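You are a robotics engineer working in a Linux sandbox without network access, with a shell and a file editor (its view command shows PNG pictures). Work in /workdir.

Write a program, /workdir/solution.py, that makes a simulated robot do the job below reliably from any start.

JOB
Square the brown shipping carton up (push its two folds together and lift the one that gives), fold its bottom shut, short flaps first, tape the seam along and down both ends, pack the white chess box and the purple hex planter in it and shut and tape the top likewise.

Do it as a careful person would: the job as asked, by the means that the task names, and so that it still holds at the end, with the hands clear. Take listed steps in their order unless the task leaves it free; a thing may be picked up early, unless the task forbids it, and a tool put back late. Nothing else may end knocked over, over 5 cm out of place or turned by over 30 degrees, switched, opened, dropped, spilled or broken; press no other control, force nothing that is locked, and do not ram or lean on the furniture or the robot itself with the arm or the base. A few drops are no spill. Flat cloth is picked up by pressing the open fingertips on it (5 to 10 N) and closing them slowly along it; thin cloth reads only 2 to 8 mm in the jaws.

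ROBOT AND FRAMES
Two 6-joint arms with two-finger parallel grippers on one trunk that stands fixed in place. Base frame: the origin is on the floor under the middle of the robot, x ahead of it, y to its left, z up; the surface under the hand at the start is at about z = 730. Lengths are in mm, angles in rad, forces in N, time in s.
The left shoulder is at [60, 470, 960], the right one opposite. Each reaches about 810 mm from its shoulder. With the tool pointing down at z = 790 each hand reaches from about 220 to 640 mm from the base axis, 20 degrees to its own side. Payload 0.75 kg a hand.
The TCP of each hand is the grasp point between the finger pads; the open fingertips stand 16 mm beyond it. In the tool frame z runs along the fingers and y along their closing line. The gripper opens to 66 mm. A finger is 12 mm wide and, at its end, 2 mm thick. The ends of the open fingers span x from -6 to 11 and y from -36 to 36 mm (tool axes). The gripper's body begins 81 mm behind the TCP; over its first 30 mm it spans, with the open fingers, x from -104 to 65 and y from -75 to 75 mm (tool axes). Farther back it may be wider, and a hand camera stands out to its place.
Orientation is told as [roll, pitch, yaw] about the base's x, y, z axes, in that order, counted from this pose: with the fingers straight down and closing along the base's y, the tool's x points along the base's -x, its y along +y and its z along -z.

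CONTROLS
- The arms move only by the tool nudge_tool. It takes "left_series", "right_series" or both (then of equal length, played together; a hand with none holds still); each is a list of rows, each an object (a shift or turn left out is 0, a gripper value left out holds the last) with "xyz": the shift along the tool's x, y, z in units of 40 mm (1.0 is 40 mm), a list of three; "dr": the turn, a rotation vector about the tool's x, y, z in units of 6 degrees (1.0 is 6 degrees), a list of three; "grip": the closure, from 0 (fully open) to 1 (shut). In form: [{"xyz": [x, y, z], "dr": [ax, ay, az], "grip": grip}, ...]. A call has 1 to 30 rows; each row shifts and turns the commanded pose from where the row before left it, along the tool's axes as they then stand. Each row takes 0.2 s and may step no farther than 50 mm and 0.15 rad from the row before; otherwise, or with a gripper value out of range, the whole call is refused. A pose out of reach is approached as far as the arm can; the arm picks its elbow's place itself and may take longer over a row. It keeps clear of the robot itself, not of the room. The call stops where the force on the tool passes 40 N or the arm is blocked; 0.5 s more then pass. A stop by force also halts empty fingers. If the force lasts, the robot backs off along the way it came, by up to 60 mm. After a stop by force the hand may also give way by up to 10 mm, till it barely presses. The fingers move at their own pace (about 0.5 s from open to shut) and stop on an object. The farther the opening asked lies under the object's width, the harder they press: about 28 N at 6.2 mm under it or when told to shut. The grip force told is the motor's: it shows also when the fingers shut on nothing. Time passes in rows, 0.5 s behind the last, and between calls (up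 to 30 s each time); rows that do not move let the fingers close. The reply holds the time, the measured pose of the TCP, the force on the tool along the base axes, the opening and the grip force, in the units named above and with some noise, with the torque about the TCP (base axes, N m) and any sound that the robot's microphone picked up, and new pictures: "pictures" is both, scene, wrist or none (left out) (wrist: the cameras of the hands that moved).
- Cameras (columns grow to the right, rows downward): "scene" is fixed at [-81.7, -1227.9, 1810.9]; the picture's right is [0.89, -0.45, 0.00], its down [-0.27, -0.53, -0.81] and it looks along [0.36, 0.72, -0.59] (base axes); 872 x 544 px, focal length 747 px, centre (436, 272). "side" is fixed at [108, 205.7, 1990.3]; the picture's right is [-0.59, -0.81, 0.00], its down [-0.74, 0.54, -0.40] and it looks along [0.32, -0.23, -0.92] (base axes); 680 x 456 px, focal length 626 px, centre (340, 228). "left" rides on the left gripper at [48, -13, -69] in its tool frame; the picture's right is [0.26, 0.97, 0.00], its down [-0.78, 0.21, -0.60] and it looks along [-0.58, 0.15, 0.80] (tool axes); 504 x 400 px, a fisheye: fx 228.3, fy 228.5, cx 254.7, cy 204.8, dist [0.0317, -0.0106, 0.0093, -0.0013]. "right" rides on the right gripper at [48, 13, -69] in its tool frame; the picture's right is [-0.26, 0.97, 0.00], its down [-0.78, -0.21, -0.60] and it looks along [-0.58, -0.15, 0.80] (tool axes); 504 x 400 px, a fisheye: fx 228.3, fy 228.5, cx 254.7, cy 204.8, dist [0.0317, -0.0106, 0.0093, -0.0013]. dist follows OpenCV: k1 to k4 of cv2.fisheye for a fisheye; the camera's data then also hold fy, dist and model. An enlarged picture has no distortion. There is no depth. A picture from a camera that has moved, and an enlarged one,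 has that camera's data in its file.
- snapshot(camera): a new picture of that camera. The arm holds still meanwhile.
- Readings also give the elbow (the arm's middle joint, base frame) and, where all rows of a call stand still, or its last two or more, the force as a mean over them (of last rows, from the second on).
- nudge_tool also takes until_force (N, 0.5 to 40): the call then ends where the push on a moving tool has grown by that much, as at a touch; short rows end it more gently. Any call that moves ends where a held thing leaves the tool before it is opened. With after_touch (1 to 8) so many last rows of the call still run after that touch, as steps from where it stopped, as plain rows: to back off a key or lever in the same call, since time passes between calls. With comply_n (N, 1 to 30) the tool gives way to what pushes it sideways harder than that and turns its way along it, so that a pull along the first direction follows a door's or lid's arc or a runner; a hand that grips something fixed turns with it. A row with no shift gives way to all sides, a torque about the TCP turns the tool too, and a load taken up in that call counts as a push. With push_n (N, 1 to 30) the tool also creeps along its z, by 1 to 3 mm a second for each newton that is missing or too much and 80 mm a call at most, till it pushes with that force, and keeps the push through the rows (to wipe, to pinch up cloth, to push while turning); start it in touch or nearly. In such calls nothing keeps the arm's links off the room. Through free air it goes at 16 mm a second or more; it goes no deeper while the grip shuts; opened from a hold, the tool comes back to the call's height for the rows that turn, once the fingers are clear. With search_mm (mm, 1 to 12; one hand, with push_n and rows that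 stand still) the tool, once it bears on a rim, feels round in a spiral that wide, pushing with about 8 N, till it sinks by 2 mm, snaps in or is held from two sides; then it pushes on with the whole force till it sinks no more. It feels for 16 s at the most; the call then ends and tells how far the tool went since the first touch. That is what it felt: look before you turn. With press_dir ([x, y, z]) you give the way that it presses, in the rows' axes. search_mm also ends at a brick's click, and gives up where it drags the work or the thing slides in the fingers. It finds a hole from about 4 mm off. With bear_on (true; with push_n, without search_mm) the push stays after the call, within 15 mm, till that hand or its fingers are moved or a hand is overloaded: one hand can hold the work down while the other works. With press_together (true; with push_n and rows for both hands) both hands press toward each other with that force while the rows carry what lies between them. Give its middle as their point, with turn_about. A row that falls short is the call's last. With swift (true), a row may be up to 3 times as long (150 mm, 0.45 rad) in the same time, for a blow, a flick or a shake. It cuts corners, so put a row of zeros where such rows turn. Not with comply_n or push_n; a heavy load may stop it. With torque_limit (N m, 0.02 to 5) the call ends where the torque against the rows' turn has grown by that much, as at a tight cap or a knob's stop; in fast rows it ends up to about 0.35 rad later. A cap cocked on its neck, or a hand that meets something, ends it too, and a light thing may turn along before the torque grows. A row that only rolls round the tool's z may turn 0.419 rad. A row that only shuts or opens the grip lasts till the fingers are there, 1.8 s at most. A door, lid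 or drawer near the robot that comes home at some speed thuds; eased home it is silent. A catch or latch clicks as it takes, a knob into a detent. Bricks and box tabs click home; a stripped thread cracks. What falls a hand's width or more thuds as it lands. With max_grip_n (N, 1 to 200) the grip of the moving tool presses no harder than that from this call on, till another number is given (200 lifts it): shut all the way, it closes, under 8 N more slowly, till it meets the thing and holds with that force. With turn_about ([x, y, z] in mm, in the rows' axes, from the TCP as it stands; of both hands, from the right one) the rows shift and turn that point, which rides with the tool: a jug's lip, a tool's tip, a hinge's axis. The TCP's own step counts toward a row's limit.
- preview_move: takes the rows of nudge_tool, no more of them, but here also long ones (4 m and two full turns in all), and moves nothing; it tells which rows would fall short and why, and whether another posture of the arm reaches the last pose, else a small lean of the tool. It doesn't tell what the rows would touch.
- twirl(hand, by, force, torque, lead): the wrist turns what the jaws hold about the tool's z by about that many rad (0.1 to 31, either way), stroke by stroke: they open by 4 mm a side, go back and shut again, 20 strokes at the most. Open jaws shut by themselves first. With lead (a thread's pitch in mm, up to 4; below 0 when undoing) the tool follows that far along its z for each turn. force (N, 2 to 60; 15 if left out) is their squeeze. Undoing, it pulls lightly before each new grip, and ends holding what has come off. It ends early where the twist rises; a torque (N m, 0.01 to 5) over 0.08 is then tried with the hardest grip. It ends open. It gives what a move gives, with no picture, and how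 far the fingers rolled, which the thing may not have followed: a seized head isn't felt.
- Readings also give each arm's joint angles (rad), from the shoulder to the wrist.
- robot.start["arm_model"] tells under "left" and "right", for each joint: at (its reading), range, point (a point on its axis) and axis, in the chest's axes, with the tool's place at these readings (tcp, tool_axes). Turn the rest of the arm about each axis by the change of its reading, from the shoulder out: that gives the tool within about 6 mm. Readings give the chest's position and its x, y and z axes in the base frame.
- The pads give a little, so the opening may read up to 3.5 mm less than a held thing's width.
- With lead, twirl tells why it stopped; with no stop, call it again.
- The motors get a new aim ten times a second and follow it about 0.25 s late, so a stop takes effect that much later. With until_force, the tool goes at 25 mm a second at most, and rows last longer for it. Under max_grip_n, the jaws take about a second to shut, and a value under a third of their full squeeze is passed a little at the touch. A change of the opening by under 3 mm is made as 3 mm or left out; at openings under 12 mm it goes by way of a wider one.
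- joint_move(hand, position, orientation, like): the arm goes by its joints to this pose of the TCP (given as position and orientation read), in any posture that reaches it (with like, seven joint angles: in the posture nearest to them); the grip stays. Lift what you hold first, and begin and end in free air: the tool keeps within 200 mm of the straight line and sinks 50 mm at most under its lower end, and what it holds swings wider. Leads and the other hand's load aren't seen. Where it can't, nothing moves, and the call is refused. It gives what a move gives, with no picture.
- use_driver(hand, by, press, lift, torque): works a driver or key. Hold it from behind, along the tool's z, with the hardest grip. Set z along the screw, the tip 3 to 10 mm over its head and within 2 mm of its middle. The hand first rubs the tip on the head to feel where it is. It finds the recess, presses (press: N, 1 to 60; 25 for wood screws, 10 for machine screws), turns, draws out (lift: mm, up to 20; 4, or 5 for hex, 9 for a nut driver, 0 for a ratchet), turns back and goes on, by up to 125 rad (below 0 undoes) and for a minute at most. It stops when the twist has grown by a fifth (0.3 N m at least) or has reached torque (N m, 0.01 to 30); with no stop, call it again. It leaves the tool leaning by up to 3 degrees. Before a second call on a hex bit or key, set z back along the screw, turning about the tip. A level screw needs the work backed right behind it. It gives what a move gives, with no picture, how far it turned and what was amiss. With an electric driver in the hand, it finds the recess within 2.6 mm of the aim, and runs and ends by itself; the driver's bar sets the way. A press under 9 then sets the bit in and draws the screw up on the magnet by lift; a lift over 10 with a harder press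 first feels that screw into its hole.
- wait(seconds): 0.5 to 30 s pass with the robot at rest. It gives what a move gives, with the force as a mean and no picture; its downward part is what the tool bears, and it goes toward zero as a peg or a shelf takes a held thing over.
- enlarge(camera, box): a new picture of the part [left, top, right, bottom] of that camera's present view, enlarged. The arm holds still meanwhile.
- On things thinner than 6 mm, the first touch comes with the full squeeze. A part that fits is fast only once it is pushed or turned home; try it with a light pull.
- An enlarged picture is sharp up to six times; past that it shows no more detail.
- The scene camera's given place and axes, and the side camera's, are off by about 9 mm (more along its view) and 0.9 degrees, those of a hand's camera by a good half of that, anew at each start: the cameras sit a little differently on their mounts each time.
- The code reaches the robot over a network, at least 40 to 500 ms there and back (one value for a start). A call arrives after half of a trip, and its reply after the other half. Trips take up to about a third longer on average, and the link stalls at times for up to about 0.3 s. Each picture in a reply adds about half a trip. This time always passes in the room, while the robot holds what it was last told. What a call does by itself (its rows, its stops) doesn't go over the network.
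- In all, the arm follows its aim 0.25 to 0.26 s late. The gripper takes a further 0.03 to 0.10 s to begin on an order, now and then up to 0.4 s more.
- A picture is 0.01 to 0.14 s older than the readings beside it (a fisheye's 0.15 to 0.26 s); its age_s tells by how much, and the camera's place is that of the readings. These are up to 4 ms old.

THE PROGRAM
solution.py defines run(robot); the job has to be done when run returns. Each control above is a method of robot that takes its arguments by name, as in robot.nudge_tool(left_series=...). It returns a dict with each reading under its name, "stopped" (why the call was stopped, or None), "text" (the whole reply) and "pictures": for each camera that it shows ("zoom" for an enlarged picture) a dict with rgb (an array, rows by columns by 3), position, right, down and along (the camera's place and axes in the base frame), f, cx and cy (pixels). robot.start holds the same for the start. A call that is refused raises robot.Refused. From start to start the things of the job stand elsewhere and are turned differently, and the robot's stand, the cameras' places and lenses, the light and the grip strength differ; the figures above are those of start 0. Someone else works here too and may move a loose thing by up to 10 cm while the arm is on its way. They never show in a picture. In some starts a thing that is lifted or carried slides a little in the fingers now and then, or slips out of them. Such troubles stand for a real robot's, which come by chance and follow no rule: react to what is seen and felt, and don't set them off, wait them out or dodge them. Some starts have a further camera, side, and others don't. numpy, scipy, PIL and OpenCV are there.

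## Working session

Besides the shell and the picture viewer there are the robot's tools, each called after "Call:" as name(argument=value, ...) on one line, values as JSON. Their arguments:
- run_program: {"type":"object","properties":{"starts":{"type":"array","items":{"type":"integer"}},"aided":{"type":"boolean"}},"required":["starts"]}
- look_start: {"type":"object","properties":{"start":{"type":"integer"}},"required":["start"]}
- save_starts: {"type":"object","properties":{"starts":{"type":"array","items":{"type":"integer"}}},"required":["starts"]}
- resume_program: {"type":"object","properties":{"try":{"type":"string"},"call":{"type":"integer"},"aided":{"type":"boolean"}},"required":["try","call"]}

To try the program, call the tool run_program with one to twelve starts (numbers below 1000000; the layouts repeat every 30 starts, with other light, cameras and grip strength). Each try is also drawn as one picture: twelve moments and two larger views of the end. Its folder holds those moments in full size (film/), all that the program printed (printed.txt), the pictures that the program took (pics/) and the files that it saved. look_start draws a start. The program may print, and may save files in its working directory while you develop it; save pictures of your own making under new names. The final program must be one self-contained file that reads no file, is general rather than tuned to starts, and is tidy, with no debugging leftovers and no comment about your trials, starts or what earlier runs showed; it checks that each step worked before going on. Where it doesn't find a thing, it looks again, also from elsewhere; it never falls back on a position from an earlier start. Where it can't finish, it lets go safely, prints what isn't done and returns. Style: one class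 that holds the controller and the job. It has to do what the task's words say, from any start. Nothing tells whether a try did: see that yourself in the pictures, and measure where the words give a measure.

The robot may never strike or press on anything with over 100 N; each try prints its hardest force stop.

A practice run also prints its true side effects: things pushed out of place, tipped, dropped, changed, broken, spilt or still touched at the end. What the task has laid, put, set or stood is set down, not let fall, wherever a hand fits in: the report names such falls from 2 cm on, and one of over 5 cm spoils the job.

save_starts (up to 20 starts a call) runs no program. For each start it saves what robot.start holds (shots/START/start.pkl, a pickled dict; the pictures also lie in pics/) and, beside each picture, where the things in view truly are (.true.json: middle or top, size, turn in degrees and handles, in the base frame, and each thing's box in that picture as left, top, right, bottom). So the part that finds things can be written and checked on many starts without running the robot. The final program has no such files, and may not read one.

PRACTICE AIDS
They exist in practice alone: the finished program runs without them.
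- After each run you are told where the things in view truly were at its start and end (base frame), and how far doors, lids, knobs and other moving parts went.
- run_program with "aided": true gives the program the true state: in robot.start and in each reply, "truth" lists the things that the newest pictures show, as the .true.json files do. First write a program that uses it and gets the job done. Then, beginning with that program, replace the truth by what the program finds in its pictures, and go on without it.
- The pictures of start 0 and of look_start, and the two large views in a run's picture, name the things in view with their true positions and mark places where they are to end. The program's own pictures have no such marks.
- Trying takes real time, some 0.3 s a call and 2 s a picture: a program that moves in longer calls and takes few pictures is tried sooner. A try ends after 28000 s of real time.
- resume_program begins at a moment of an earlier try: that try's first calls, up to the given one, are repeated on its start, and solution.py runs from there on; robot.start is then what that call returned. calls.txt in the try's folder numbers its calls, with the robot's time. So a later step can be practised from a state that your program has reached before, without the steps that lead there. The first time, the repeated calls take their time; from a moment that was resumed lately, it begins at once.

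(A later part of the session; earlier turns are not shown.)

```bash
cd /workdir; cat src/00_head.py src/10_arm.py
```

```text
"""Squares a flat carton, shuts and tapes its bottom, packs it, and shuts and tapes its top.

Lengths are in mm, forces in N; angles are in degrees unless they belong to a joint.
"""
from collections import namedtuple
from contextlib import suppress
from itertools import dropwhile, product
from types import SimpleNamespace

import cv2
import numpy as np
from scipy.spatial import ConvexHull
from scipy.spatial.distance import cdist
from scipy.spatial.transform import Rotation

X, Y, Z = np.eye(3)
LEVEL = np.array([1.0, 1.0, 0.0])
DOWN = np.diag([-1.0, 1.0, -1.0])
HANDS = ("left", "right")
TABLE = 730.0
Unfinished, Slipped = RuntimeError, InterruptedError

# A pose of the TCP, with the closure of the grip and the force with which the hand is to push there.
Way = namedtuple("Way", "p R grip push", defaults=(None, None))
# A convex body in its place, with the weights of log red, green and blue by which it stands out (None: it only hides).
Part = namedtuple("Part", "body p R tint")
# The middle and axes of the carton (x along the long walls, y along the tube), the angle between its walls, and
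# how far its flaps are folded: those at the -y and the +y end, each on the -x, +x, -z and +z wall.
Carton = namedtuple("Carton", "p R angle flaps")


def vec(*values):
    return np.array(values if len(values) > 1 else values[0], float)


def norm(v):
    return float(np.linalg.norm(v))


def unit(v):
    return vec(v) / norm(v)


def sin(degrees):
    return np.sin(np.radians(degrees))


def cos(degrees):
    return np.cos(np.radians(degrees))


def wrap(degrees, period=360.0):
    return (degrees + period / 2) % period - period / 2


def heading(v):
    return float(np.degrees(np.arctan2(v[1], v[0])))


def toward(degrees):
    return vec(cos(degrees), sin(degrees), 0)


def spin(rotation_vector):
    return cv2.Rodrigues(vec(rotation_vector))[0]


def swing(axis, angles):
    """The rotations about a unit axis by any array of angles in rad."""
    K = np.cross(np.eye(3), axis)
    angles = np.asarray(angles)[..., None, None]
    return np.eye(3) + np.sin(angles) * K + (1 - np.cos(angles)) * (K @ K)


def turn(axis, degrees):
    return spin(unit(axis) * np.radians(degrees))


def twist(R):
    return Rotation.from_matrix(R).as_rotvec()


def frame(z, y):
    """The rotation whose z axis is z and whose y axis is as near to y as can be."""
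    z = unit(z)
    y = unit(y - z * (y @ z))
    return np.column_stack([np.cross(y, z), y, z])


def solid(corners, spacing=9.0, above=-np.inf):
    """A convex body: its faces, and points along its edges (above a height) with the two faces that meet at each."""
    hull = ConvexHull(vec(corners))
    samples = []
    for face, (triangle, neighbours) in enumerate(zip(hull.simplices, hull.neighbors)):
        for k, other in enumerate(neighbours):
            sides = hull.equations[[face, other]]
            if other > face and sides[0, :3] @ sides[1, :3] < 0.998:
                a, b = hull.points[np.delete(triangle, k)]
                count = round(norm(b - a) / spacing) if max(a[2], b[2]) > above else 0
                samples += [(a + (b - a) * (i + 0.5) / count, unit(b - a), sides) for i in range(count)]
    points, tangents, sides = map(np.array, zip(*samples))
    return SimpleNamespace(faces=np.unique(hull.equations.round(5), axis=0), half=np.abs(hull.points).max(0), corners=hull.points,
                           points=points, tangents=tangents, sides=sides)


def block(*size):
    return solid(vec(list(product((-0.5, 0.5), repeat=3))) * size)


def hiding(parts):
    return [part._replace(tint=None) for part in parts]


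def prism(radius, height, sides):
    return solid([toward(360 * k / sides) * radius + Z * z * height for k in range(sides) for z in (-0.5, 0.5)])


class CartonPacker:
    """The controller of the two arms, the vision, and the job."""

    # ------------------------------------------------------------------ the arms

    SHOULDER = {"left": vec(60, 470, 960), "right": vec(60, -470, 960)}
    UPPER_ARM, FOREARM, HAND, ELBOW_OFFSET = 305.94, 300.0, 200.0, 0.1974
    JOINT_LOW = vec(-3.054, -1.815, 0.035, -3.054, -1.832, -3.054)
    JOINT_HIGH = vec(3.054, 1.2217, 3.106, 3.054, 2.199, 3.054)
    STIFFNESS = vec(43, 265, 227, 10.4, 37.1, 10.4)  # N m per rad
    FRICTION = vec(4.5, 10, 9.5, 3.5, 3, 6) / 1000  # rad by which a joint trails its aim
    UNBORNE = vec(0, 11, 6, 2, 3, 0)  # weight at the hand that each joint's motor doesn't make up for
    EFFORT = vec(450, 450, 350, 120, 160, 60)  # mm of way that a rad of each joint counts as
    FINGERTIP = vec(4, 0, 16)

    def __init__(self, robot):
        self.robot = robot
        self.reading = dict(robot.start)
        self.sounds = []
        self.errors = {h: np.zeros(12) for h in HANDS}  # of the six joints' readings, and of the camera's mount
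        self.aim = {h: self.forward(h, self.angles(h)) for h in HANDS}
        self.goal = {h: Way(*self.pose(h)) for h in HANDS}
        self.lead = {h: np.zeros(6) for h in HANDS}
        self.trim = {h: np.zeros(3) for h in HANDS}
        self.point = {h: self.FINGERTIP for h in HANDS}
        self.load = {h: None for h in HANDS}
        self.held = {h: np.zeros((0, 4)) for h in HANDS}
        self.carried = {h: None for h in HANDS}
        self.adrift = set(HANDS)
        self.tone = {h: np.zeros(3) for h in HANDS}
        self.things = {}
        self.places, self.spots, self.grasps = {}, {}, {}
        self.carton = None
        self.pinned = None  # the carton's middle, from the left fingertips while these press on it
        self.gun, self.swivel, self.gun_home, self.gun_fallen = None, 0.0, None, False
        self.dice = np.random.default_rng(0)

    def links(self, hand, q):
        """The point and axis of each joint, and the pose of the TCP, at these joint angles."""
        side = 1 if hand == "right" else -1
        p, R, joints = self.SHOULDER[hand], np.eye(3), []
        chain = ((side * Z, 0, 0), (Y, self.ELBOW_OFFSET, self.UPPER_ARM), (Y, -self.ELBOW_OFFSET, self.FOREARM),
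                 (side * Z, 0, 0), (Y, 0, 0), (side * Z, 0, self.HAND))
        for angle, (axis, offset, length) in zip(np.moveaxis(q, -1, 0), chain):
            joints.append((p, R @ axis))
            R = R @ (swing(axis, angle + offset) if angle.ndim else spin(axis * (angle + offset)))
            p = p + R[..., 2] * length
        return joints, p, R

    def forward(self, hand, q):
        return self.links(hand, q)[1:]

    def joints(self, hand, p, R):
        """The joint angles for a pose of the TCP, or None where the arm is too short."""
        side = 1 if hand == "right" else -1
        w = p - R[:, 2] * self.HAND - self.SHOULDER[hand]
        bend = (w @ w - self.UPPER_ARM ** 2 - self.FOREARM ** 2) / (2 * self.UPPER_ARM * self.FOREARM)
        if abs(bend) > 0.985:
            return None
        elbow = np.arccos(bend)
        waist = np.arctan2(w[1], w[0])
        pitch = (np.arctan2(np.hypot(w[0], w[1]), w[2])
                 - np.arctan2(self.FOREARM * np.sin(elbow), self.UPPER_ARM + self.FOREARM * bend))
        M = (spin(Z * waist) @ spin(Y * (pitch + elbow))).T @ R
        return vec(side * waist, pitch - self.ELBOW_OFFSET, elbow + self.ELBOW_OFFSET,
                   side * np.arctan2(M[1, 2], M[0, 2]), np.arccos(np.clip(M[2, 2], -1, 1)),
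                   side * np.arctan2(M[2, 1], -M[2, 0]))

    def spare(self, hand, q):
        """How far, in rad, these joint angles stay from their limits, from a straight elbow and from a wrist flip."""
        q = q - self.errors[hand][:6]
        return min((q - self.JOINT_LOW).min(), (self.JOINT_HIGH - q).min(), q[..., 4].min() - 0.15, q[..., 2].min() - 0.4)

    def margin(self, hand, ways):
        """What the joints have to spare along these poses."""
        Q = [self.joints(hand, w[0], w[1]) for w in ways]
        if any(q is None for q in Q):
            return -9.0
        return -1.0 if len(Q) > 1 and np.abs(np.diff(Q, axis=0)).max() > 2.0 else self.spare(hand, vec(Q))

    def choose(self, hand, plans, ignore=None):
        """Of (cost, poses) plans, the poses that are cheapest once joint limits and nearby things are counted."""
        best = (np.inf, None)
        for cost, ways in sorted(plans, key=lambda plan: plan[0]):
            margin = self.margin(hand, ways) if cost < best[0] else -1
            if margin > 0.02:
                cost += 200 * max(0, 0.2 - margin)
                if ignore is not None:
                    gap = self.clearance(hand, vec([self.joints(hand, w.p, w.R) for w in ways]), ignore).min()
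                    cost += 3 * max(0, 12 - gap) if gap > -20 else np.inf
                best = min(best, (cost, ways), key=lambda plan: plan[0])
        if best[1] is None:
            raise Unfinished(f"the {hand} hand has no posture for the next move")
        return best[1]

    def angles(self, hand):
        return np.delete(vec(self.reading[hand + "_joint angles"]), 2)

    def true_angles(self, hand):
        return self.angles(hand) + self.errors[hand][:6]

    def pose(self, hand):
        """Where the TCP truly is, by the readings and their known errors."""
        return self.forward(hand, self.true_angles(hand))

    def tip(self, hand):
        p, R = self.pose(hand)
        return p + R @ self.point[hand]

    def width(self, hand):
        return self.reading[hand + "_width"]

    def call(self, name, **arguments):
        reply = getattr(self.robot, name)(**arguments)
        self.reading.update(reply)
        self.sounds += [line for line in reply.get("text", "").split("\n") if line.startswith("heard")]
        return reply

    def leverage(self, hand, q, point):
        """By how many rad each joint gives for each newton at a point of the tool."""
        joints, p, R = self.links(hand, q)
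        return vec([np.cross(axis, p + R @ point - at) for at, axis in joints]) / 1000 / self.STIFFNESS[:, None]

    def sag(self, hand, q):
        """By how much the joints give under the arm's weight and its load."""
        sag = self.leverage(hand, q, -100 * Z)[:, 2] * self.UNBORNE
        if self.load[hand] is not None:
            sag += self.leverage(hand, q, self.load[hand][0])[:, 2] * self.load[hand][1]
        return sag

    def felt(self, hand):
        """The force with which a hand pushes at its working point, going by how far its soft joints give."""
        q = self.true_angles(hand)
        give = self.joints(hand, *self.aim[hand]) - self.angles(hand) - self.sag(hand, q)
        slopes = self.leverage(hand, q, self.point[hand]) / self.FRICTION[:, None]
        return np.linalg.solve(slopes.T @ slopes + np.eye(3) / 100, slopes.T @ (give / self.FRICTION))

    def between(self, hand, a, b, share, by_joints):
        """The pose that lies this share of the way from a to b."""
        if by_joints:
            qa, qb = self.joints(hand, a.p, a.R), self.joints(hand, b.p, b.R)
            if qa is None or qb is None:
                raise Unfinished(f"the {hand} hand can't reach {b.p.round()}")
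            p, R = self.forward(hand, qa + (qb - qa) * share)
        else:
            p, R = a.p + (b.p - a.p) * share, a.R @ spin(twist(a.R.T @ b.R) * share)
        pushes = [np.zeros(3) if w.push is None else w.push for w in (a, b)]
        return Way(p, R, b.grip, pushes[0] + (pushes[1] - pushes[0]) * share)

    def sample(self, routes, step, by_joints):
        """Cuts the hands' routes into equally many poses that lie at most step apart."""
        poses = {h: [] for h in routes}
        last = {h: self.goal[h] for h in routes}
        for i in range(max(map(len, routes.values()))):
            ends = {h: Way(*route[min(i, len(route) - 1)]) for h, route in routes.items()}
            count = 1
            for h, end in ends.items():
                probe = [self.between(h, last[h], end, k / 6, by_joints) for k in range(7)]
                for a, b in zip(probe, probe[1:]):
                    count = max(count, 6 * norm(b.p - a.p) / step, 6 * norm(twist(a.R.T @ b.R)) / 0.135,
                                6 * norm(b.push - a.push) / 4)
            count = int(np.ceil(count - 1e-6))
            for h, end in ends.items():
                poses[h] += [self.between(h, last[h], end, (k + 1) / count, by_joints) for k in range(count)]
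            last = ends
        return poses

    def aims(self, hand, poses):
        """What has to be commanded for the soft, sticking joints to pass through these poses."""
        before = self.joints(hand, self.goal[hand].p, self.goal[hand].R)
        lead, aims = self.lead[hand], []
        for way in poses:
            q = self.joints(hand, way.p, way.R)
            trimmed = self.joints(hand, way.p + self.trim[hand], way.R)
            if q is None or trimmed is None or np.abs(q - before).max() > 1.2:
                raise Unfinished(f"the {hand} hand can't reach {way.p.round()}")
            lead = np.clip(lead + 4 * (q - before), -self.FRICTION, self.FRICTION)
            aimed = (trimmed - self.errors[hand][:6] + lead + self.sag(hand, q)
                     + self.leverage(hand, q, self.point[hand]) @ way.push)
            limited = np.clip(aimed, self.JOINT_LOW + 0.01, self.JOINT_HIGH - 0.01)
            if np.abs(limited - aimed).max() > 0.08:
                raise Unfinished(f"the {hand} hand can't reach {way.p.round()}")
            aims.append(Way(*self.forward(hand, limited), way.grip))
            before = q
        return aims, lead

    def move(self, left=None, right=None, step=42.0, by_joints=False, **options):
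        """Moves one hand or both through the given poses; tells whether they got to the end."""
        routes = {h: r if isinstance(r, list) else [r] for h, r in zip(HANDS, (left, right)) if r is not None}
        poses = self.sample(routes, step, by_joints)
        planned = {h: self.aims(h, poses[h]) for h in routes}
        rows, reached = {h: [] for h in routes}, []
        last = {h: Way(*self.aim[h]) for h in routes}
        for ends in zip(*(planned[h][0] for h in routes)):
            ends = dict(zip(routes, ends))
            count = int(1 + max(max(norm(e.p - last[h].p) / 49, norm(twist(last[h].R.T @ e.R)) / 0.148)
                                for h, e in ends.items()))
            for k in range(count):
                for h, end in ends.items():
                    a, b = last[h], self.between(h, last[h], end, 1 / (count - k), False)
                    row = {"xyz": (a.R.T @ (b.p - a.p) / 40).tolist(),
                           "dr": (np.degrees(twist(a.R.T @ b.R)) / 6).tolist()}
                    rows[h].append(row if b.grip is None else {**row, "grip": float(b.grip)})
                    last[h] = b
                reached.append(dict(last))
        for first in range(0, len(reached), 30):
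            series = {h + "_series": rows[h][first:first + 30] for h in routes}
            reply = self.call("nudge_tool", **series, **options)
            if reply["stopped"] or any(words in reply["text"] for words in ("out of reach", "fell short", "pose is now")):
                self.recover(routes)
                return False
            for h in routes:
                self.aim[h] = reached[first:first + 30][-1][h][:2]
        for h in routes:
            self.goal[h], self.lead[h] = poses[h][-1], planned[h][1]
        self.check_hands()
        return True

    def recover(self, moved):
        """After a stop, which slackens both hands: anchors them, and has one that was pressing at rest press again."""
        pressing = {h: (self.goal[h], self.trim[h]) for h in HANDS if h not in moved and np.any(self.goal[h].push)}
        self.call("wait", seconds=1)
        self.adrift.update(HANDS)
        self.anchor()
        self.check_hands()
        for hand, (way, self.trim[hand]) in pressing.items():
            self.move(**{hand: way}, step=6)

    def anchor(self, like=None):
        """Tells each hand whose aim is no longer known exactly, in absolute terms, to stay where it is."""
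        for hand in sorted(self.adrift):
            self.goal[hand], self.lead[hand], self.trim[hand] = Way(*self.pose(hand)), np.zeros(6), np.zeros(3)
            p, R = self.aim[hand] = self.forward(hand, self.angles(hand) + self.sag(hand, self.true_angles(hand)))
            with suppress(self.robot.Refused):
                self.call("joint_move", hand=hand, position=p.tolist(),
                          like=np.insert(self.angles(hand) if like is None else like, 2, 0).tolist(),
                          orientation=Rotation.from_matrix(R @ DOWN).as_euler("xyz").tolist())
                self.adrift.discard(hand)

    def lag(self, hand):
        """How far the hand's working point still is from where it was sent."""
        return self.goal[hand].p + self.goal[hand].R @ self.point[hand] - self.tip(hand)

    def shifted(self, hand, by=(0, 0, 0), grip=None):
        return Way(self.goal[hand].p + vec(by), self.goal[hand].R, grip)

    def grip(self, hand, closure, force=200):
        return self.move(**{hand: self.goal[hand]._replace(grip=closure)}, max_grip_n=force)

    def settle(self, hand, tolerance=2.0, axes=np.eye(3)):
        """Corrects the aim of a hand that is free along these axes till it is where it was sent."""
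        for _ in range(3):
            lag = self.lag(hand) @ axes.T @ axes
            if norm(lag) < tolerance:
                return
            self.trim[hand] = np.clip(self.trim[hand] + lag, -15, 15)
            self.move(**{hand: self.goal[hand]})

    def at_tip(self, point, R, grip=None, push=None):
        """The pose that puts the middle of the fingertips at a point."""
        return Way(point - R @ self.FINGERTIP, R, grip, push)

    # ------------------------------------------------------------------ ways through the room

    # Balls (x, y, z, radius, in the tool's axes) that fill a shut hand; the first four move with the fingers.
    BALLS = vec((3, 4, 0, 16), (3, -4, 0, 16), (0, 22, -42, 25), (0, -22, -42, 25), (0, 58, -90, 25), (0, -58, -90, 25),
                (0, 0, -95, 30), (54, 0, -85, 20), (-82, 0, -105, 34), (-40, 0, -120, 30), (0, 0, -145, 38),
                (0, 0, -200, 45))
    ROOM = {"table": [Part(block(1400, 2000, 200), vec(400, 0, TABLE - 100), np.eye(3), None)],
            "platform": [Part(block(600, 1500, 300), vec(-110, 0, 690), np.eye(3), None)]}

    def balls(self, hand, q, with_load=True):
        """Middles and radii of balls that fill the arm, the hand and what it holds."""
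        joints, p, R = self.links(hand, q)
        local = np.vstack([self.BALLS, self.held[hand][:None if with_load else 0]])
        local[:4, 1] += np.sign(local[:4, 1]) * self.width(hand) / 2
        shoulder, elbow, wrist = (joints[k][0] for k in (1, 2, 4))
        arm = [wrist + (elbow - wrist) * share for share in (0.25, 0.5, 0.75, 1)] + [(elbow + shoulder) / 2]
        return (np.concatenate([p[..., None, :] + local[:, :3] @ np.swapaxes(R, -1, -2), np.stack(arm, -2)], -2),
                np.append(local[:, 3], np.full(len(arm), 48)))

    def clearance(self, hand, q, ignore=()):
        """How far the arm keeps from the room, the things in it and the other arm."""
        middles, radii = self.balls(hand, q)
        other = HANDS[hand == "left"]
        others, other_radii = self.balls(other, self.true_angles(other))
        gaps = [(cdist(middles.reshape(-1, 3), others) - other_radii - 12).min(1).reshape(middles.shape[:-1])]
        for part in (part for name, parts in {**self.ROOM, **self.things}.items() if name not in ignore for part in parts):
            beyond = np.abs((middles - part.p) @ part.R) - part.body.half
            gaps.append(np.linalg.norm(np.maximum(beyond, 0), axis=-1) + np.minimum(beyond.max(-1), 0))
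        return (np.min(gaps, 0) - radii).min(-1)

    def route(self, hand, way):
        """Joint angles on a short way to a pose that keeps clear of everything."""
        ends = [self.joints(hand, w.p, w.R) for w in (self.goal[hand], way)]
        if ends[0] is None or ends[1] is None:
            raise Unfinished(f"the {hand} hand can't reach {way.p.round()}")
        first, last = ends
        at_ends = self.clearance(hand, vec(ends))
        shares = np.linspace(0, 1, 9)[1:, None]

        def costs(vias):
            stops = np.concatenate([np.broadcast_to(first, (len(vias), 1, 6)), vias,
                                    np.broadcast_to(last, (len(vias), 1, 6))], 1)
            q = (stops[:, :-1, None] + np.diff(stops, axis=1)[:, :, None] * shares).reshape(len(vias), -1, 6)
            wanted = np.minimum(32, np.minimum(*(gap - 3 + 0.2 * np.linalg.norm((q - end) * self.EFFORT, axis=-1)
                                                 for gap, end in zip(at_ends, ends))))
            outreach = np.sin(q[..., 1] + self.ELBOW_OFFSET) + np.sin(q[..., 1] + q[..., 2])
            lack = np.maximum(wanted - self.clearance(hand, q), 100 * (0.45 - outreach)).max(1).clip(0)
            height = self.forward(hand, q)[0][..., 2].mean(1) if self.carried[hand] else 0
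            return np.linalg.norm(np.diff(stops, axis=1) * self.EFFORT, axis=-1).sum(1) + 60 * lack + 2 * height, lack

        best = first + (last - first) * vec(1 / 3, 2 / 3)[:, None]
        if costs(best[None])[1][0] == 0:
            return [last]
        dice = self.dice
        low, high = np.maximum(self.JOINT_LOW + 0.15, vec(-9, -9, 0.6, -9, 0.3, -9)), self.JOINT_HIGH - 0.15
        for scale in (1, 1, 0.6, 0.4, 0.25, 0.15, 0.1):
            vias = best + scale * (dice.normal(size=(160, 2, 6)) + dice.normal(size=(160, 1, 6))) * 90 / self.EFFORT.clip(200)
            vias[:20] = vec(ends) + dice.normal(size=(20, 2, 6)) * 0.08 - vec(0, 0.3, 0, 0, 0, 0)
            vias = np.concatenate([best[None], np.clip(vias, low, high)])
            cost, lack = costs(vias)
            best = vias[cost.argmin()]
        if lack[cost.argmin()] > 14:
            raise Unfinished(f"the {hand} hand finds no free way to {way.p.round()}")
        return [*best, last]

    def travel(self, hand, way, step=42.0):
        """Takes a hand to a pose through free air."""
        self.trim[hand] = np.zeros(3)
        for attempt in range(3):
            if self.angles(hand)[4] < 0:  # the wrist has flipped
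                self.adrift = {hand}
                self.anchor(like=self.joints(hand, *self.aim[hand]))
            ways = [Way(*self.forward(hand, q), way.grip) for q in self.route(hand, way)]
            if self.move(**{hand: ways}, by_joints=True, step=step):
                if norm(self.lag(hand)) > 14 and not self.carried[hand]:
                    log("   ADRIFT", hand, self.lag(hand))
                    self.adrift.add(hand)
                if hand not in self.adrift or attempt == 2:
                    return
                self.anchor()
        raise Unfinished(f"the {hand} hand is held up on its way to {way.p.round()}")
```

```bash
cd /workdir; cat src/20_see.py src/25_shapes.py
```

```text
    # ------------------------------------------------------------------ the cameras

    FIELD = 1.1  # radius of a fisheye's picture, in focal lengths
    CELL = 4.0
    MOUNT = {"left": (vec(47.8, -12.8, -69.4), spin((-0.545, -0.4195, 1.262))),
             "right": (vec(47.8, 12.8, -69.4), spin((-0.449, -0.5824, 1.759)))}
    FINGER = solid([(-1.35, -0.2, 15), (8.8, -0.2, 15), (-1.35, 1.4, 15), (8.4, 1.4, 15), (-15.1, 3.4, -25),
                    (19, 3.4, -25), (16.8, 17.8, -25), (-11, 17.8, -25)], 4.0, -20)
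    KNUCKLE = solid([(-15, 3, -24), (20, 3, -24), (17, 18, -22), (-30, 5, -64), (26, 3, -60), (-12, 18, -22),
                     (21, 38, -32), (21, 47, -48), (22, 47, -75), (-22, 47, -75), (-24, 4, -75), (22, 4, -75)])
    RAIL = Part(block(48, 170, 40), vec(0, 0, -91), np.eye(3), None)
    CARD, PURPLE = vec(1, -0.5, -0.5), vec(0.2, -0.4, 0.2)
    WHITE, PALE = vec(0.8, -1.9, 1.2), vec(-0.5, 0, 1)  # white against the table, and against card
    BLUE, ORANGE, BLACK = vec(-0.4, 0, 0.4), vec(0.5, 0, -0.5), vec(-0.15, -0.15, -0.15)

    @staticmethod
    def project(view, d):
        """Pixels of points given in the camera's axes."""
        radius = np.hypot(d[..., 0], d[..., 1]) + 1e-9
        angle = np.arctan2(radius, d[..., 2])
        return view.centre + view.focal * d[..., :2] * (np.interp(angle, *view.lens) / radius)[..., None]

    @staticmethod
    def pick(image, pixels):
        """Values of an image between its pixels."""
        flat = pixels.reshape(-1, 2).astype(np.float32)
        padded = np.resize(flat, (len(flat) // 256 + 1, 256, 2))
        values = cv2.remap(image, padded, None, cv2.INTER_LINEAR, borderMode=cv2.BORDER_CONSTANT)
        return values.reshape(-1, *image.shape[2:])[:len(flat)].reshape(*pixels.shape[:-1], *image.shape[2:])

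    def camera(self, hand, q, errors=None):
        """Where a hand's camera truly is, and its axes, at these readings of the joints."""
        errors = self.errors[hand] if errors is None else errors
        p, R = self.forward(hand, q + errors[:6])
        eye, axes = self.mount(hand, errors[6:])
        return p + R @ eye, R @ axes

    def mount(self, hand, errors):
        eye, axes = self.MOUNT[hand]
        return eye + errors[:3], spin(errors[3:]) @ axes

    def fingers(self, width, body):
        return [Part(body, Y * side * width / 2, np.diag([1.0, side, 1.0]), self.BLACK) for side in (1, -1)]

    def develop(self, hand, picture):
        """A hand's picture as log colours, with its lens and the readings that belong to it."""
        angles = np.linspace(0, np.pi, 1200)
        bent = angles * (1 + sum(k * np.minimum(angles, 1.3) ** (2 * i + 2) for i, k in enumerate(picture["dist"])))
        view = SimpleNamespace(hand=hand, q=self.angles(hand), width=self.width(hand), lens=(angles, bent),
                               focal=vec(picture["f"], picture["fy"]), centre=vec(picture["cx"], picture["cy"]) - 0.5)
        view.colour = np.log(cv2.GaussianBlur(np.asarray(picture["rgb"], np.float32), (0, 0), 0.6) + 20)
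        own, other = (self.balls(h, self.true_angles(h), with_load=False) for h in (hand, HANDS[hand == "left"]))
        view.arms = [np.concatenate([a[-4:], b]) for a, b in zip(own, other)]
        self.mask(view)
        return view

    def mask(self, view, hand_hides=True):
        """Marks where the picture shows the room, and not the lens's rim or the robot."""
        rows, columns = view.colour.shape[:2]
        d = (np.stack(np.meshgrid(np.arange(1.5, columns, 4), np.arange(1.5, rows, 4)), -1) - view.centre) / view.focal
        radius = np.linalg.norm(d, axis=-1, keepdims=True) + 1e-9
        angle = np.interp(radius, *view.lens[::-1])
        eye, axes = self.mount(view.hand, self.errors[view.hand][6:])
        rays = np.concatenate([d / radius * np.sin(angle), np.cos(angle)], -1) @ axes.T
        clear = radius[..., 0] < self.FIELD
        if hand_hides:
            for part in [self.RAIL, *self.fingers(view.width, self.FINGER), *self.fingers(view.width, self.KNUCKLE)]:
                clear &= np.isinf(self.depths(eye, rays, part))
            place, turned = self.camera(view.hand, view.q)
            sights = (view.arms[0] - place) @ turned @ axes.T
            clear &= (rays @ sights.T < np.sqrt(np.abs((sights ** 2).sum(1) - view.arms[1] ** 2))).all(-1)
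        view.clear = cv2.erode(cv2.resize(np.float32(clear), (columns, rows)), np.ones((3, 3), np.uint8), borderValue=0)

    def peek(self, hand, target, side=Z, distance=270):
        """A picture of a place from about that side of it, taken from a free pose near the hand's present one."""
        eye, axes = self.MOUNT[hand]
        sight, options = frame(axes[:, 2] - 0.3 * axes[:, 1], Y), []
        for _ in range(700):
            back = unit(unit(side) + self.dice.normal(size=3) * self.dice.uniform(0, 0.5))
            R = frame(-back, self.dice.normal(size=3)) @ sight.T
            farther = self.dice.uniform(0, 90)
            q = self.joints(hand, target + back * (distance + farther) - R @ eye, R)
            if q is not None and self.spare(hand, q) > 0.15:
                options.append((900 * norm(back - unit(side)) + 1.5 * farther
                                + norm((q - self.true_angles(hand)) * self.EFFORT), q))
        for _, q in sorted(options, key=lambda option: option[0]):
            if self.clearance(hand, q) > 35:
                self.travel(hand, Way(*self.forward(hand, q), None if len(self.held[hand]) else 0))
                break
        return self.look(hand)

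    def look(self, hand):
        """A picture from a hand, taken once the arm has come to rest."""
        self.call("wait", seconds=0.5)
        return self.develop(hand, self.call("snapshot", camera=hand)["pictures"][hand])

    @staticmethod
    def depths(eye, directions, part):
        """How many lengths of each direction away from the eye the part is met."""
        normals = part.body.faces[:, :3] @ part.R.T
        heights = normals @ (eye - part.p) + part.body.faces[:, 3]
        slopes = directions @ normals.T + 1e-12
        enter = np.where(slopes < 0, -heights / slopes, 0).max(-1)
        leave = np.where(slopes > 0, -heights / slopes, np.inf).min(-1)
        return np.where(enter < leave, enter, np.inf)

    def outline(self, view, camera, parts):
        """The visible points on the parts' contours, with their pixels and the way outward there."""
        eye, axes = camera
        found = []
        for index, (body, p, R, tint) in enumerate(parts):
            if tint is None:
                continue
            local_eye = (eye - p) @ R
            facing = body.sides[..., :3] @ local_eye + body.sides[..., 3] > 0
            rim = facing[:, 0] != facing[:, 1]
            points, tangents = body.points[rim], body.tangents[rim]
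            outward = np.cross(tangents, points - local_eye)
            outward *= (np.sign((outward * body.sides[rim, :, :3].sum(1)).sum(1))
                        / (np.linalg.norm(outward, axis=1) + 1e-9))[:, None]
            found.append((np.full(len(points), index), points, p + points @ R.T - eye, tangents @ R.T, outward @ R.T))
        owner, local, sight, tangent, outward = map(np.concatenate, zip(*found))
        pixel = self.project(view, sight @ axes)
        along = self.project(view, (sight + tangent) @ axes) - pixel
        across = along[:, ::-1] * vec(1, -1) / (np.linalg.norm(along, axis=1)[:, None] + 1e-9)
        across *= np.sign(((self.project(view, (sight + outward) @ axes) - pixel) * across).sum(1))[:, None]
        distance = np.linalg.norm(sight, axis=1)
        near, far = (vec([self.depths(eye, sight + outward * gap, part) for part in parts]) for gap in (0.2, 2.5))
        tints = vec([np.zeros(3) if part.tint is None else part.tint for part in parts])
        inner = np.isfinite(far.min(0)) & (tints[far.argmin(0)] == tints[owner]).all(1)
        keep = (near.min(0) > 1 - 1.5 / distance) & ~(inner & (far.min(0) < 1 + 4 / distance))
        keep &= self.pick(view.clear, pixel) > 0.99
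        return SimpleNamespace(owner=owner[keep], local=local[keep], pixel=pixel[keep], across=across[keep],
                               tint=tints[owner[keep]], inner=inner[keep])

    def match(self, view, camera, parts, reach):
        """Adds to the outline how far outward, within reach, the picture shows an edge, and how clearly."""
        rim = self.outline(view, camera, parts)
        blur = 2 + reach // 8
        steps = np.arange(-reach - blur, reach + blur + 1.0)
        pixels = rim.pixel[:, None] + rim.across[:, None] * steps[:, None]
        weights = np.where(rim.inner[:, None], 1 / 3, rim.tint)
        profile, clear = (self.pick(view.colour, pixels) * weights[:, None]).sum(2), self.pick(view.clear, pixels)
        span = 2 * reach + 1
        contrast = sum(profile[:, blur - k:blur - k + span] - profile[:, blur + k:blur + k + span]
                       for k in range(1, blur + 1)) / blur
        contrast = np.where(rim.inner[:, None], np.abs(contrast), contrast)
        contrast *= np.minimum(clear[:, :span], clear[:, -span:]) > 0.99
        peak = np.zeros_like(contrast)
        peak[:, 1:-1] = contrast[:, 1:-1] * (contrast[:, 1:-1] >= np.maximum(contrast[:, :-2], contrast[:, 2:]))
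        best = np.argmax(np.sqrt(np.maximum(peak, 0)) / (1 + (steps[blur:-blur] / reach) ** 2), 1).clip(1, span - 2)
        before, at, after = (contrast[np.arange(len(best)), best + k] for k in (-1, 0, 1))
        rim.offset = best - reach + np.clip((after - before) / (2 * (2 * at - before - after) + 1e-9), -0.5, 0.5)
        strength = peak[np.arange(len(best)), best]
        rim.trust = np.where(rim.inner, 0.4 * np.clip(strength / 0.1 - 0.4, 0, 1), np.clip(strength / 0.15 - 0.4, 0, 1))
        return rim

    def fit(self, views, stage, guess, spread, reaches=(24, 16, 10, 6, 4, 3)):
        """The parameters at which stage, which gives a camera and parts for each view, best meets the edges."""
        x = vec(guess)
        for reach in reaches:
            rims = [self.match(view, *shown, reach) for view, shown in zip(views, stage(x))]

            def misses(values):
                out = []
                for view, rim, ((eye, axes), parts) in zip(views, rims, stage(values)):
                    p, R = (vec([part[k] for part in parts])[rim.owner] for k in (1, 2))
                    pixel = self.project(view, (p + np.einsum("nij,nj->ni", R, rim.local) - eye) @ axes)
                    out.append(((pixel - rim.pixel) * rim.across).sum(1) - rim.offset)
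                return np.concatenate(out)

            miss, trust = misses(x), np.concatenate([rim.trust for rim in rims])
            slopes = np.column_stack([(misses(x + 0.01 * step) - miss) / 0.01 for step in np.diag(spread)])
            change, away = np.zeros(len(x)), (x - guess) / spread
            for scale in np.geomspace(reach, 0.6 + reach / 8, 6):
                weight = trust / (1 + ((miss + slopes @ change) / scale) ** 2) ** 2 / (1.2 + reach / 8) ** 2
                information = slopes.T @ (slopes * weight[:, None]) + np.eye(len(x))
                change = -np.linalg.solve(information, slopes.T @ (weight * miss) + away)
            x = x + change * spread
        met = (np.abs(miss + slopes @ change) < 2) & (trust > 0.2)
        outer = ~np.concatenate([rim.inner for rim in rims])
        seen_in = np.repeat(np.arange(len(views)), [len(rim.inner) for rim in rims])
        hits, tries = (np.bincount(seen_in[chosen], minlength=len(views)) for chosen in (met & outer, outer))
        return SimpleNamespace(x=x, doubt=np.sqrt(np.diag(np.linalg.inv(information))) * spread, count=met.sum(),
                               score=np.where(met, 1, np.where(outer, -2, -0.5)).sum(),
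                               share=hits.sum() / max(tries.sum(), 1), shares=(hits + 8) / (tries + 8))

    def sighting(self, view, points):
        """Where a view shows these points, and how well: near and steep is best."""
        eye, axes = self.camera(view.hand, view.q)
        pixels, sight = self.project(view, (points - eye) @ axes), eye - points
        return pixels, (self.pick(view.clear, pixels) > 0.99) * (300 * sight[..., 2] / (sight ** 2).sum(-1)) ** 4

    def colours(self, views, points):
        """The log colours, less the table's, that the views show at these points."""
        total, weights = 0, 1e-9
        for view in views:
            pixels, weight = self.sighting(view, points)
            total = total + (self.pick(view.colour, pixels) - self.tone[view.hand]) * weight[..., None]
            weights = weights + weight
        return total / weights[..., None], weights > 0.01

    def grid(self, height):
        x, y = np.meshgrid(np.arange(160, 900, self.CELL), np.arange(-800, 480, self.CELL), indexing="ij")
        return np.stack([x, y, np.full_like(x, TABLE + height)], -1)

    def learn_tone(self, hand, views):
        """Notes the colour in which a hand's camera shows the table."""
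        colours, seen = self.colours(views, self.grid(0)[15:95, 30:270])
        colours = colours[seen] + self.tone[hand]
        greenness = colours @ vec(-1, 1, 0)
        self.tone[hand] = np.median(colours[greenness >= np.percentile(greenness, 60)], 0)

    def find_patches(self, points, likeness, length, width):
        """The places where a rectangle fills a map of likeness (-1 to 1) well, the best first, and how it is turned there."""
        reach = np.hypot(length, width) / 2 + 25
        x, y = np.meshgrid(*[np.arange(-(reach // self.CELL), reach // self.CELL + 1) * self.CELL] * 2, indexing="ij")
        scores = []
        for yaw in range(0, 180, 5):
            beyond = np.maximum(np.abs(x * cos(yaw) + y * sin(yaw)) - length / 2,
                                np.abs(y * cos(yaw) - x * sin(yaw)) - width / 2)
            inside, ring = beyond < 0, (beyond > 4) & (beyond < 24)
            kernel = np.float32(0.6 * inside / inside.sum() - 0.4 * ring / ring.sum())
            scores.append(cv2.filter2D(np.float32(likeness), -1, kernel, borderType=cv2.BORDER_CONSTANT).ravel())
        points, yaws, scores, found = points.reshape(-1, 3), 5 * np.argmax(scores, 0), np.max(scores, 0), []
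        while len(found) < 4 and scores.max() > 0.25:
            found.append((points[scores.argmax()], yaws[scores.argmax()]))
            scores[np.linalg.norm(points - found[-1][0], axis=1) < length] = 0
        return found

    # ------------------------------------------------------------------ the things

    LENGTH, WIDTH, FLAP, PLY = 210.0, 140.0, 72.0, 3.8
    WALLS = {WIDTH: block(WIDTH + 2, 93.2, PLY), LENGTH: block(LENGTH + 2, 101, PLY)}
    FLAPS = {WIDTH: block(WIDTH - 4.5, FLAP, PLY), LENGTH: block(LENGTH - 4.5, FLAP, PLY)}
    ROLLER, ROLLER_RADIUS = vec(104.5, -57.5, 29), 13.0
    SHAPES = {
        "chess box": [Part(block(120.5, 52.5, 37), Z * 18.5, np.eye(3), WHITE),
                      Part(block(30, 52, 1), vec(-45, 0, 37), np.eye(3), BLACK)],
        "planter": [Part(solid([toward(60 * k) * r + Z * z for k in range(6) for r, z in ((21.2, -21), (27.6, 21))], 6.0),
                         Z * 21, np.eye(3), PURPLE)],
        "tape gun": [Part(prism(53.7, 47, 32), Z * 28.5, np.eye(3), ORANGE),
                     Part(prism(53.7, 1, 48), Z * 52.5, np.eye(3), vec(0.4, 0.3, -0.3)),
                     *(Part(prism(radius, 0.6, 40), Z * z, np.eye(3), vec(-0.5, -0.1, 0.2))
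                       for radius, z in ((37.2, 53.3), (35, 4.5))),
                     Part(solid([(x, y, z) for x, y in ((-94, -18), (-94, 39), (14, 39), (95, -31), (89, -40)) for z in (-1, 1)]),
                          vec(18, -24, 2), np.eye(3), None),
                     Part(block(104, 1, 47), vec(71.5, -20, 28.5), turn(Z, -62), None),
                     Part(block(132, 21.5, 28), vec(-125, -26.4, 28), np.eye(3), BLUE),
                     Part(prism(13.5, 53, 8), ROLLER, np.eye(3), BLACK)]}

    # How the gun may lie after a fall: on either face, or on either edge, on one of which it rolls.
    RESTS = [np.eye(3), turn(X, 180), turn(Y, -6.5) @ turn(X, 90), *(turn(Y, by) @ turn(X, -90) for by in (-21, -4, 14, 31, 48))]

    def hinges(self, carton):
        """For each wall its middle, the way outward, its length and half its height."""
        u, v, w = carton.R.T
        d, n = u * cos(carton.angle) + w * sin(carton.angle), w * cos(carton.angle) - u * sin(carton.angle)
        return [(carton.p + shift + out * self.PLY / 2, out, length, half) for shift, out, length, half in (
            (-u * self.LENGTH / 2, n, self.WIDTH, 46.6), (u * self.LENGTH / 2, -n, self.WIDTH, 46.6),
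            (-d * self.WIDTH / 2, -w, self.LENGTH, 50.5), (d * self.WIDTH / 2, w, self.LENGTH, 50.5))]

    def panels(self, carton):
        v, parts = carton.R[:, 1], []
        for (middle, out, length, half), folded in zip(self.hinges(carton), np.transpose(carton.flaps)):
            along = np.cross(v, out)
            parts.append(Part(self.WALLS[length], middle, np.column_stack([along, v, out]), self.CARD))
            for end, angle in zip((-v, v), folded):
                reach, face = end * cos(angle) - out * sin(angle), out * cos(angle) + end * sin(angle)
                parts.append(Part(self.FLAPS[length], middle + end * half + reach * self.FLAP / 2,
                                  np.column_stack([along, reach, face]), self.CARD))
        return parts

    def placed(self, name, p, R):
        return [part._replace(p=p + R @ part.p, R=R @ part.R) for part in self.SHAPES[name]]

    def corners(self, name, p, R):
        return np.vstack([part.p + part.body.corners @ part.R.T for part in self.placed(name, p, R)])

    def lying(self, name, p, R):
        """The place of a thing that is turned so and has been let down on the table."""
        return Way(p * LEVEL + Z * (TABLE - min(self.corners(name, 0, R)[:, 2].min(), 0)), R)

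    # What each thing is first found by: a patch's colour, its middle in the thing's axes, and its size.
    MARKS = {"carton": ((0.46, 0.08, -0.1), (0, 0, 10), (350, 245)),
             "chess box": ((0.68, 0.5, 0.58), (18, 0, 34), (88, 54)),
             "planter": ((-1.2, -1.9, -1.0), (0, 0, 28), (50, 50)),
             "tape gun": ((-0.35, -0.1, 0.4), (-120, -28, 40), (130, 28))}

    def likeness(self, views, points, colour):
        """How like a colour (-1 to 1) the views show these points; 0 where none shows them."""
        colours, seen = self.colours(views, points)
        metric = np.eye(3) - 0.65 / 3
        return seen * np.clip(3 - 5 * np.linalg.norm((colours - colour) @ metric, axis=-1) / norm(colour @ metric), -1, 1)

    def spot(self, name, views, near=None):
        """The rough places (x, y, yaw) in which a thing may lie, going by the patch of its colour."""
        colour, middle, size = map(vec, self.MARKS[name])
        points = self.grid(middle[2])
        likeness = self.likeness(views, points, colour)
        if near is not None:
            likeness *= np.linalg.norm((points - near)[..., :2], axis=-1) < 170 + size[0]
        return [vec(*(p - turn(Z, yaw + more) @ middle)[:2], yaw + more)
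                for p, yaw in self.find_patches(points, likeness, *size)
                for more in ((0, 20, 40) if name == "planter" else (0, 180))]

    def spot_fallen_gun(self, views, near):
        """The poses near a place in which the gun's handle and roll best cover what is blue and orange in the views."""
        marks = vec([(x, -26.4, 28) for x in (-75, -110, -145, -180)] + [toward(60 * k) * 44 + Z * 28 for k in range(6)])
        shifts = vec(list(product(range(-260, 261, 13), range(-260, 261, 13), [0])))
        views, poses = sorted(views, key=lambda view: -self.sighting(view, near + shifts)[1].clip(0, 0.3).sum())[:3], []
        for rest in self.RESTS:
            votes = []
            for yaw in range(0, 360, 15):
                p, R = self.lying("tape gun", near, turn(Z, yaw) @ rest)[:2]
                warmth = self.colours(views, p + shifts[:, None] + marks @ R.T)[0] @ vec(1, 0, -1)
                scores = 2 * (-warmth[:, :4] - 0.2).clip(0, 0.3).sum(1) + (warmth[:, 4:] - 0.7).clip(0, 0.3).sum(1)
                scores = cv2.GaussianBlur(scores.reshape(41, 41), (0, 0), 0.6)
                votes.append((scores.max(), Way(p + shifts[scores.argmax()], R)))
            poses += [pose for _, pose in sorted(votes, key=lambda vote: -vote[0])[:3]]
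        return poses

    def locate(self, name, views, near=None, known=False):
        """Notes where a thing lies on the table; tells whether the pictures show it. A known one was seen just now."""
        fallen, before = name == "tape gun" and self.gun_fallen, self.places.get(name)

        def tried(guess):
            corners = self.corners(name, guess.p, guess.R)
            best = sorted(views, key=lambda view: -self.sighting(view, corners)[1].sum())[:3]
            cameras = [self.camera(view.hand, view.q) for view in best]

            def made(x):
                return self.lying(name, guess.p + x[:3], turn(Z, x[3]) @ guess.R @ spin(np.radians(x[4:]) * fallen))

            def stage(x):
                p, R = made(x)[:2]
                parts = self.placed(name, p + Z * x[2], R) + hiding(self.things.get("carton", []))
                return [(camera, parts) for camera in cameras]

            found = self.fit(best, stage, np.zeros(7), vec(12, 12, 1.5, 12, 2, 2, 8), (20, 20, 12, 8, 5, 3)[not fallen:])
            found.p, found.R = made(found.x)[:2]
            return found

        if fallen:
            guesses = [] if known else self.spot_fallen_gun(views, before.p if near is None else near)
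        else:
            guesses = [Way(vec(x, y, TABLE), turn(Z, yaw)) for x, y, yaw in self.spot(name, views, near)]
        found = max(map(tried, guesses + [before] * bool(before)), key=lambda found: found.count * found.share ** 2, default=None)
        self.last = found
        if (found is None or found.count < (45 if fallen and not known else 15)
                or found.share < (0.45 if before and norm(before.p - found.p) < 4 else 0.6)):
            return False
        if name == "planter" and before:
            found.R = min((found.R @ turn(Z, by) for by in range(0, 360, 60)), key=lambda R: norm(R - before.R))
        self.note(name, found.p, found.R)
        return True

    def note(self, name, p, R):
        self.places[name], self.things[name] = Way(p, R), self.placed(name, p, R)

    def seek(self, name, hand, place):
        """Looks for a thing near a place, from up to three sides."""
        views, home = [], unit((self.SHOULDER[hand] - place) * LEVEL)
        for bearing, distance in ((0, 230), (-70, 300), (70, 300)):
            views.append(self.peek(hand, place + Z * (120 if self.gun_fallen else 20), Z + 0.4 * turn(Z, bearing) @ home, distance))
            if self.locate(name, views, place):
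                return True
        return False

    def find(self, name, hand):
        """Looks for a thing where it was last seen, then all over the table, then closely at what has its colour."""
        if name in self.places and self.seek(name, hand, self.places[name].p * LEVEL + Z * TABLE):
            return
        views = self.survey()
        if not self.locate(name, views) and not any(
                self.seek(name, hand, vec(x, y, TABLE)) for x, y, _ in self.spot(name, views)[::2]):
            raise Unfinished(f"the {name} isn't to be seen")

    def rested(self, carton, height=0.0):
        """The carton let down on the table."""
        lowest = min(part.p[2] - np.abs(part.R[2]) @ part.body.half for part in self.panels(carton))
        return carton._replace(p=carton.p + Z * (TABLE + height - lowest))

    def note_carton(self, carton):
        self.carton, self.things["carton"] = carton, self.panels(carton)

    def fit_carton(self, views, guess, angle=0.01, flaps=0.01, reaches=(24, 16, 10, 6, 4, 3)):
        """The carton as the views show it; angle and flaps tell how far these may differ from the guess."""
        cameras = [self.camera(view.hand, view.q) for view in views]

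        def made(x):
            return self.rested(Carton(guess.p + x[:3], turn(Z, x[3]) @ guess.R, guess.angle + x[4],
                                      guess.flaps + x[5:].reshape(2, 4)), x[2])

        def stage(x):
            parts = self.panels(made(x))
            return [(camera, parts) for camera in cameras]

        spread = np.concatenate([(25, 25, 1, 10, angle), np.broadcast_to(flaps, (2, 4)).ravel()])
        found = self.fit(views, stage, np.zeros(13), spread, reaches)
        found.carton = made(found.x)
        return found
```

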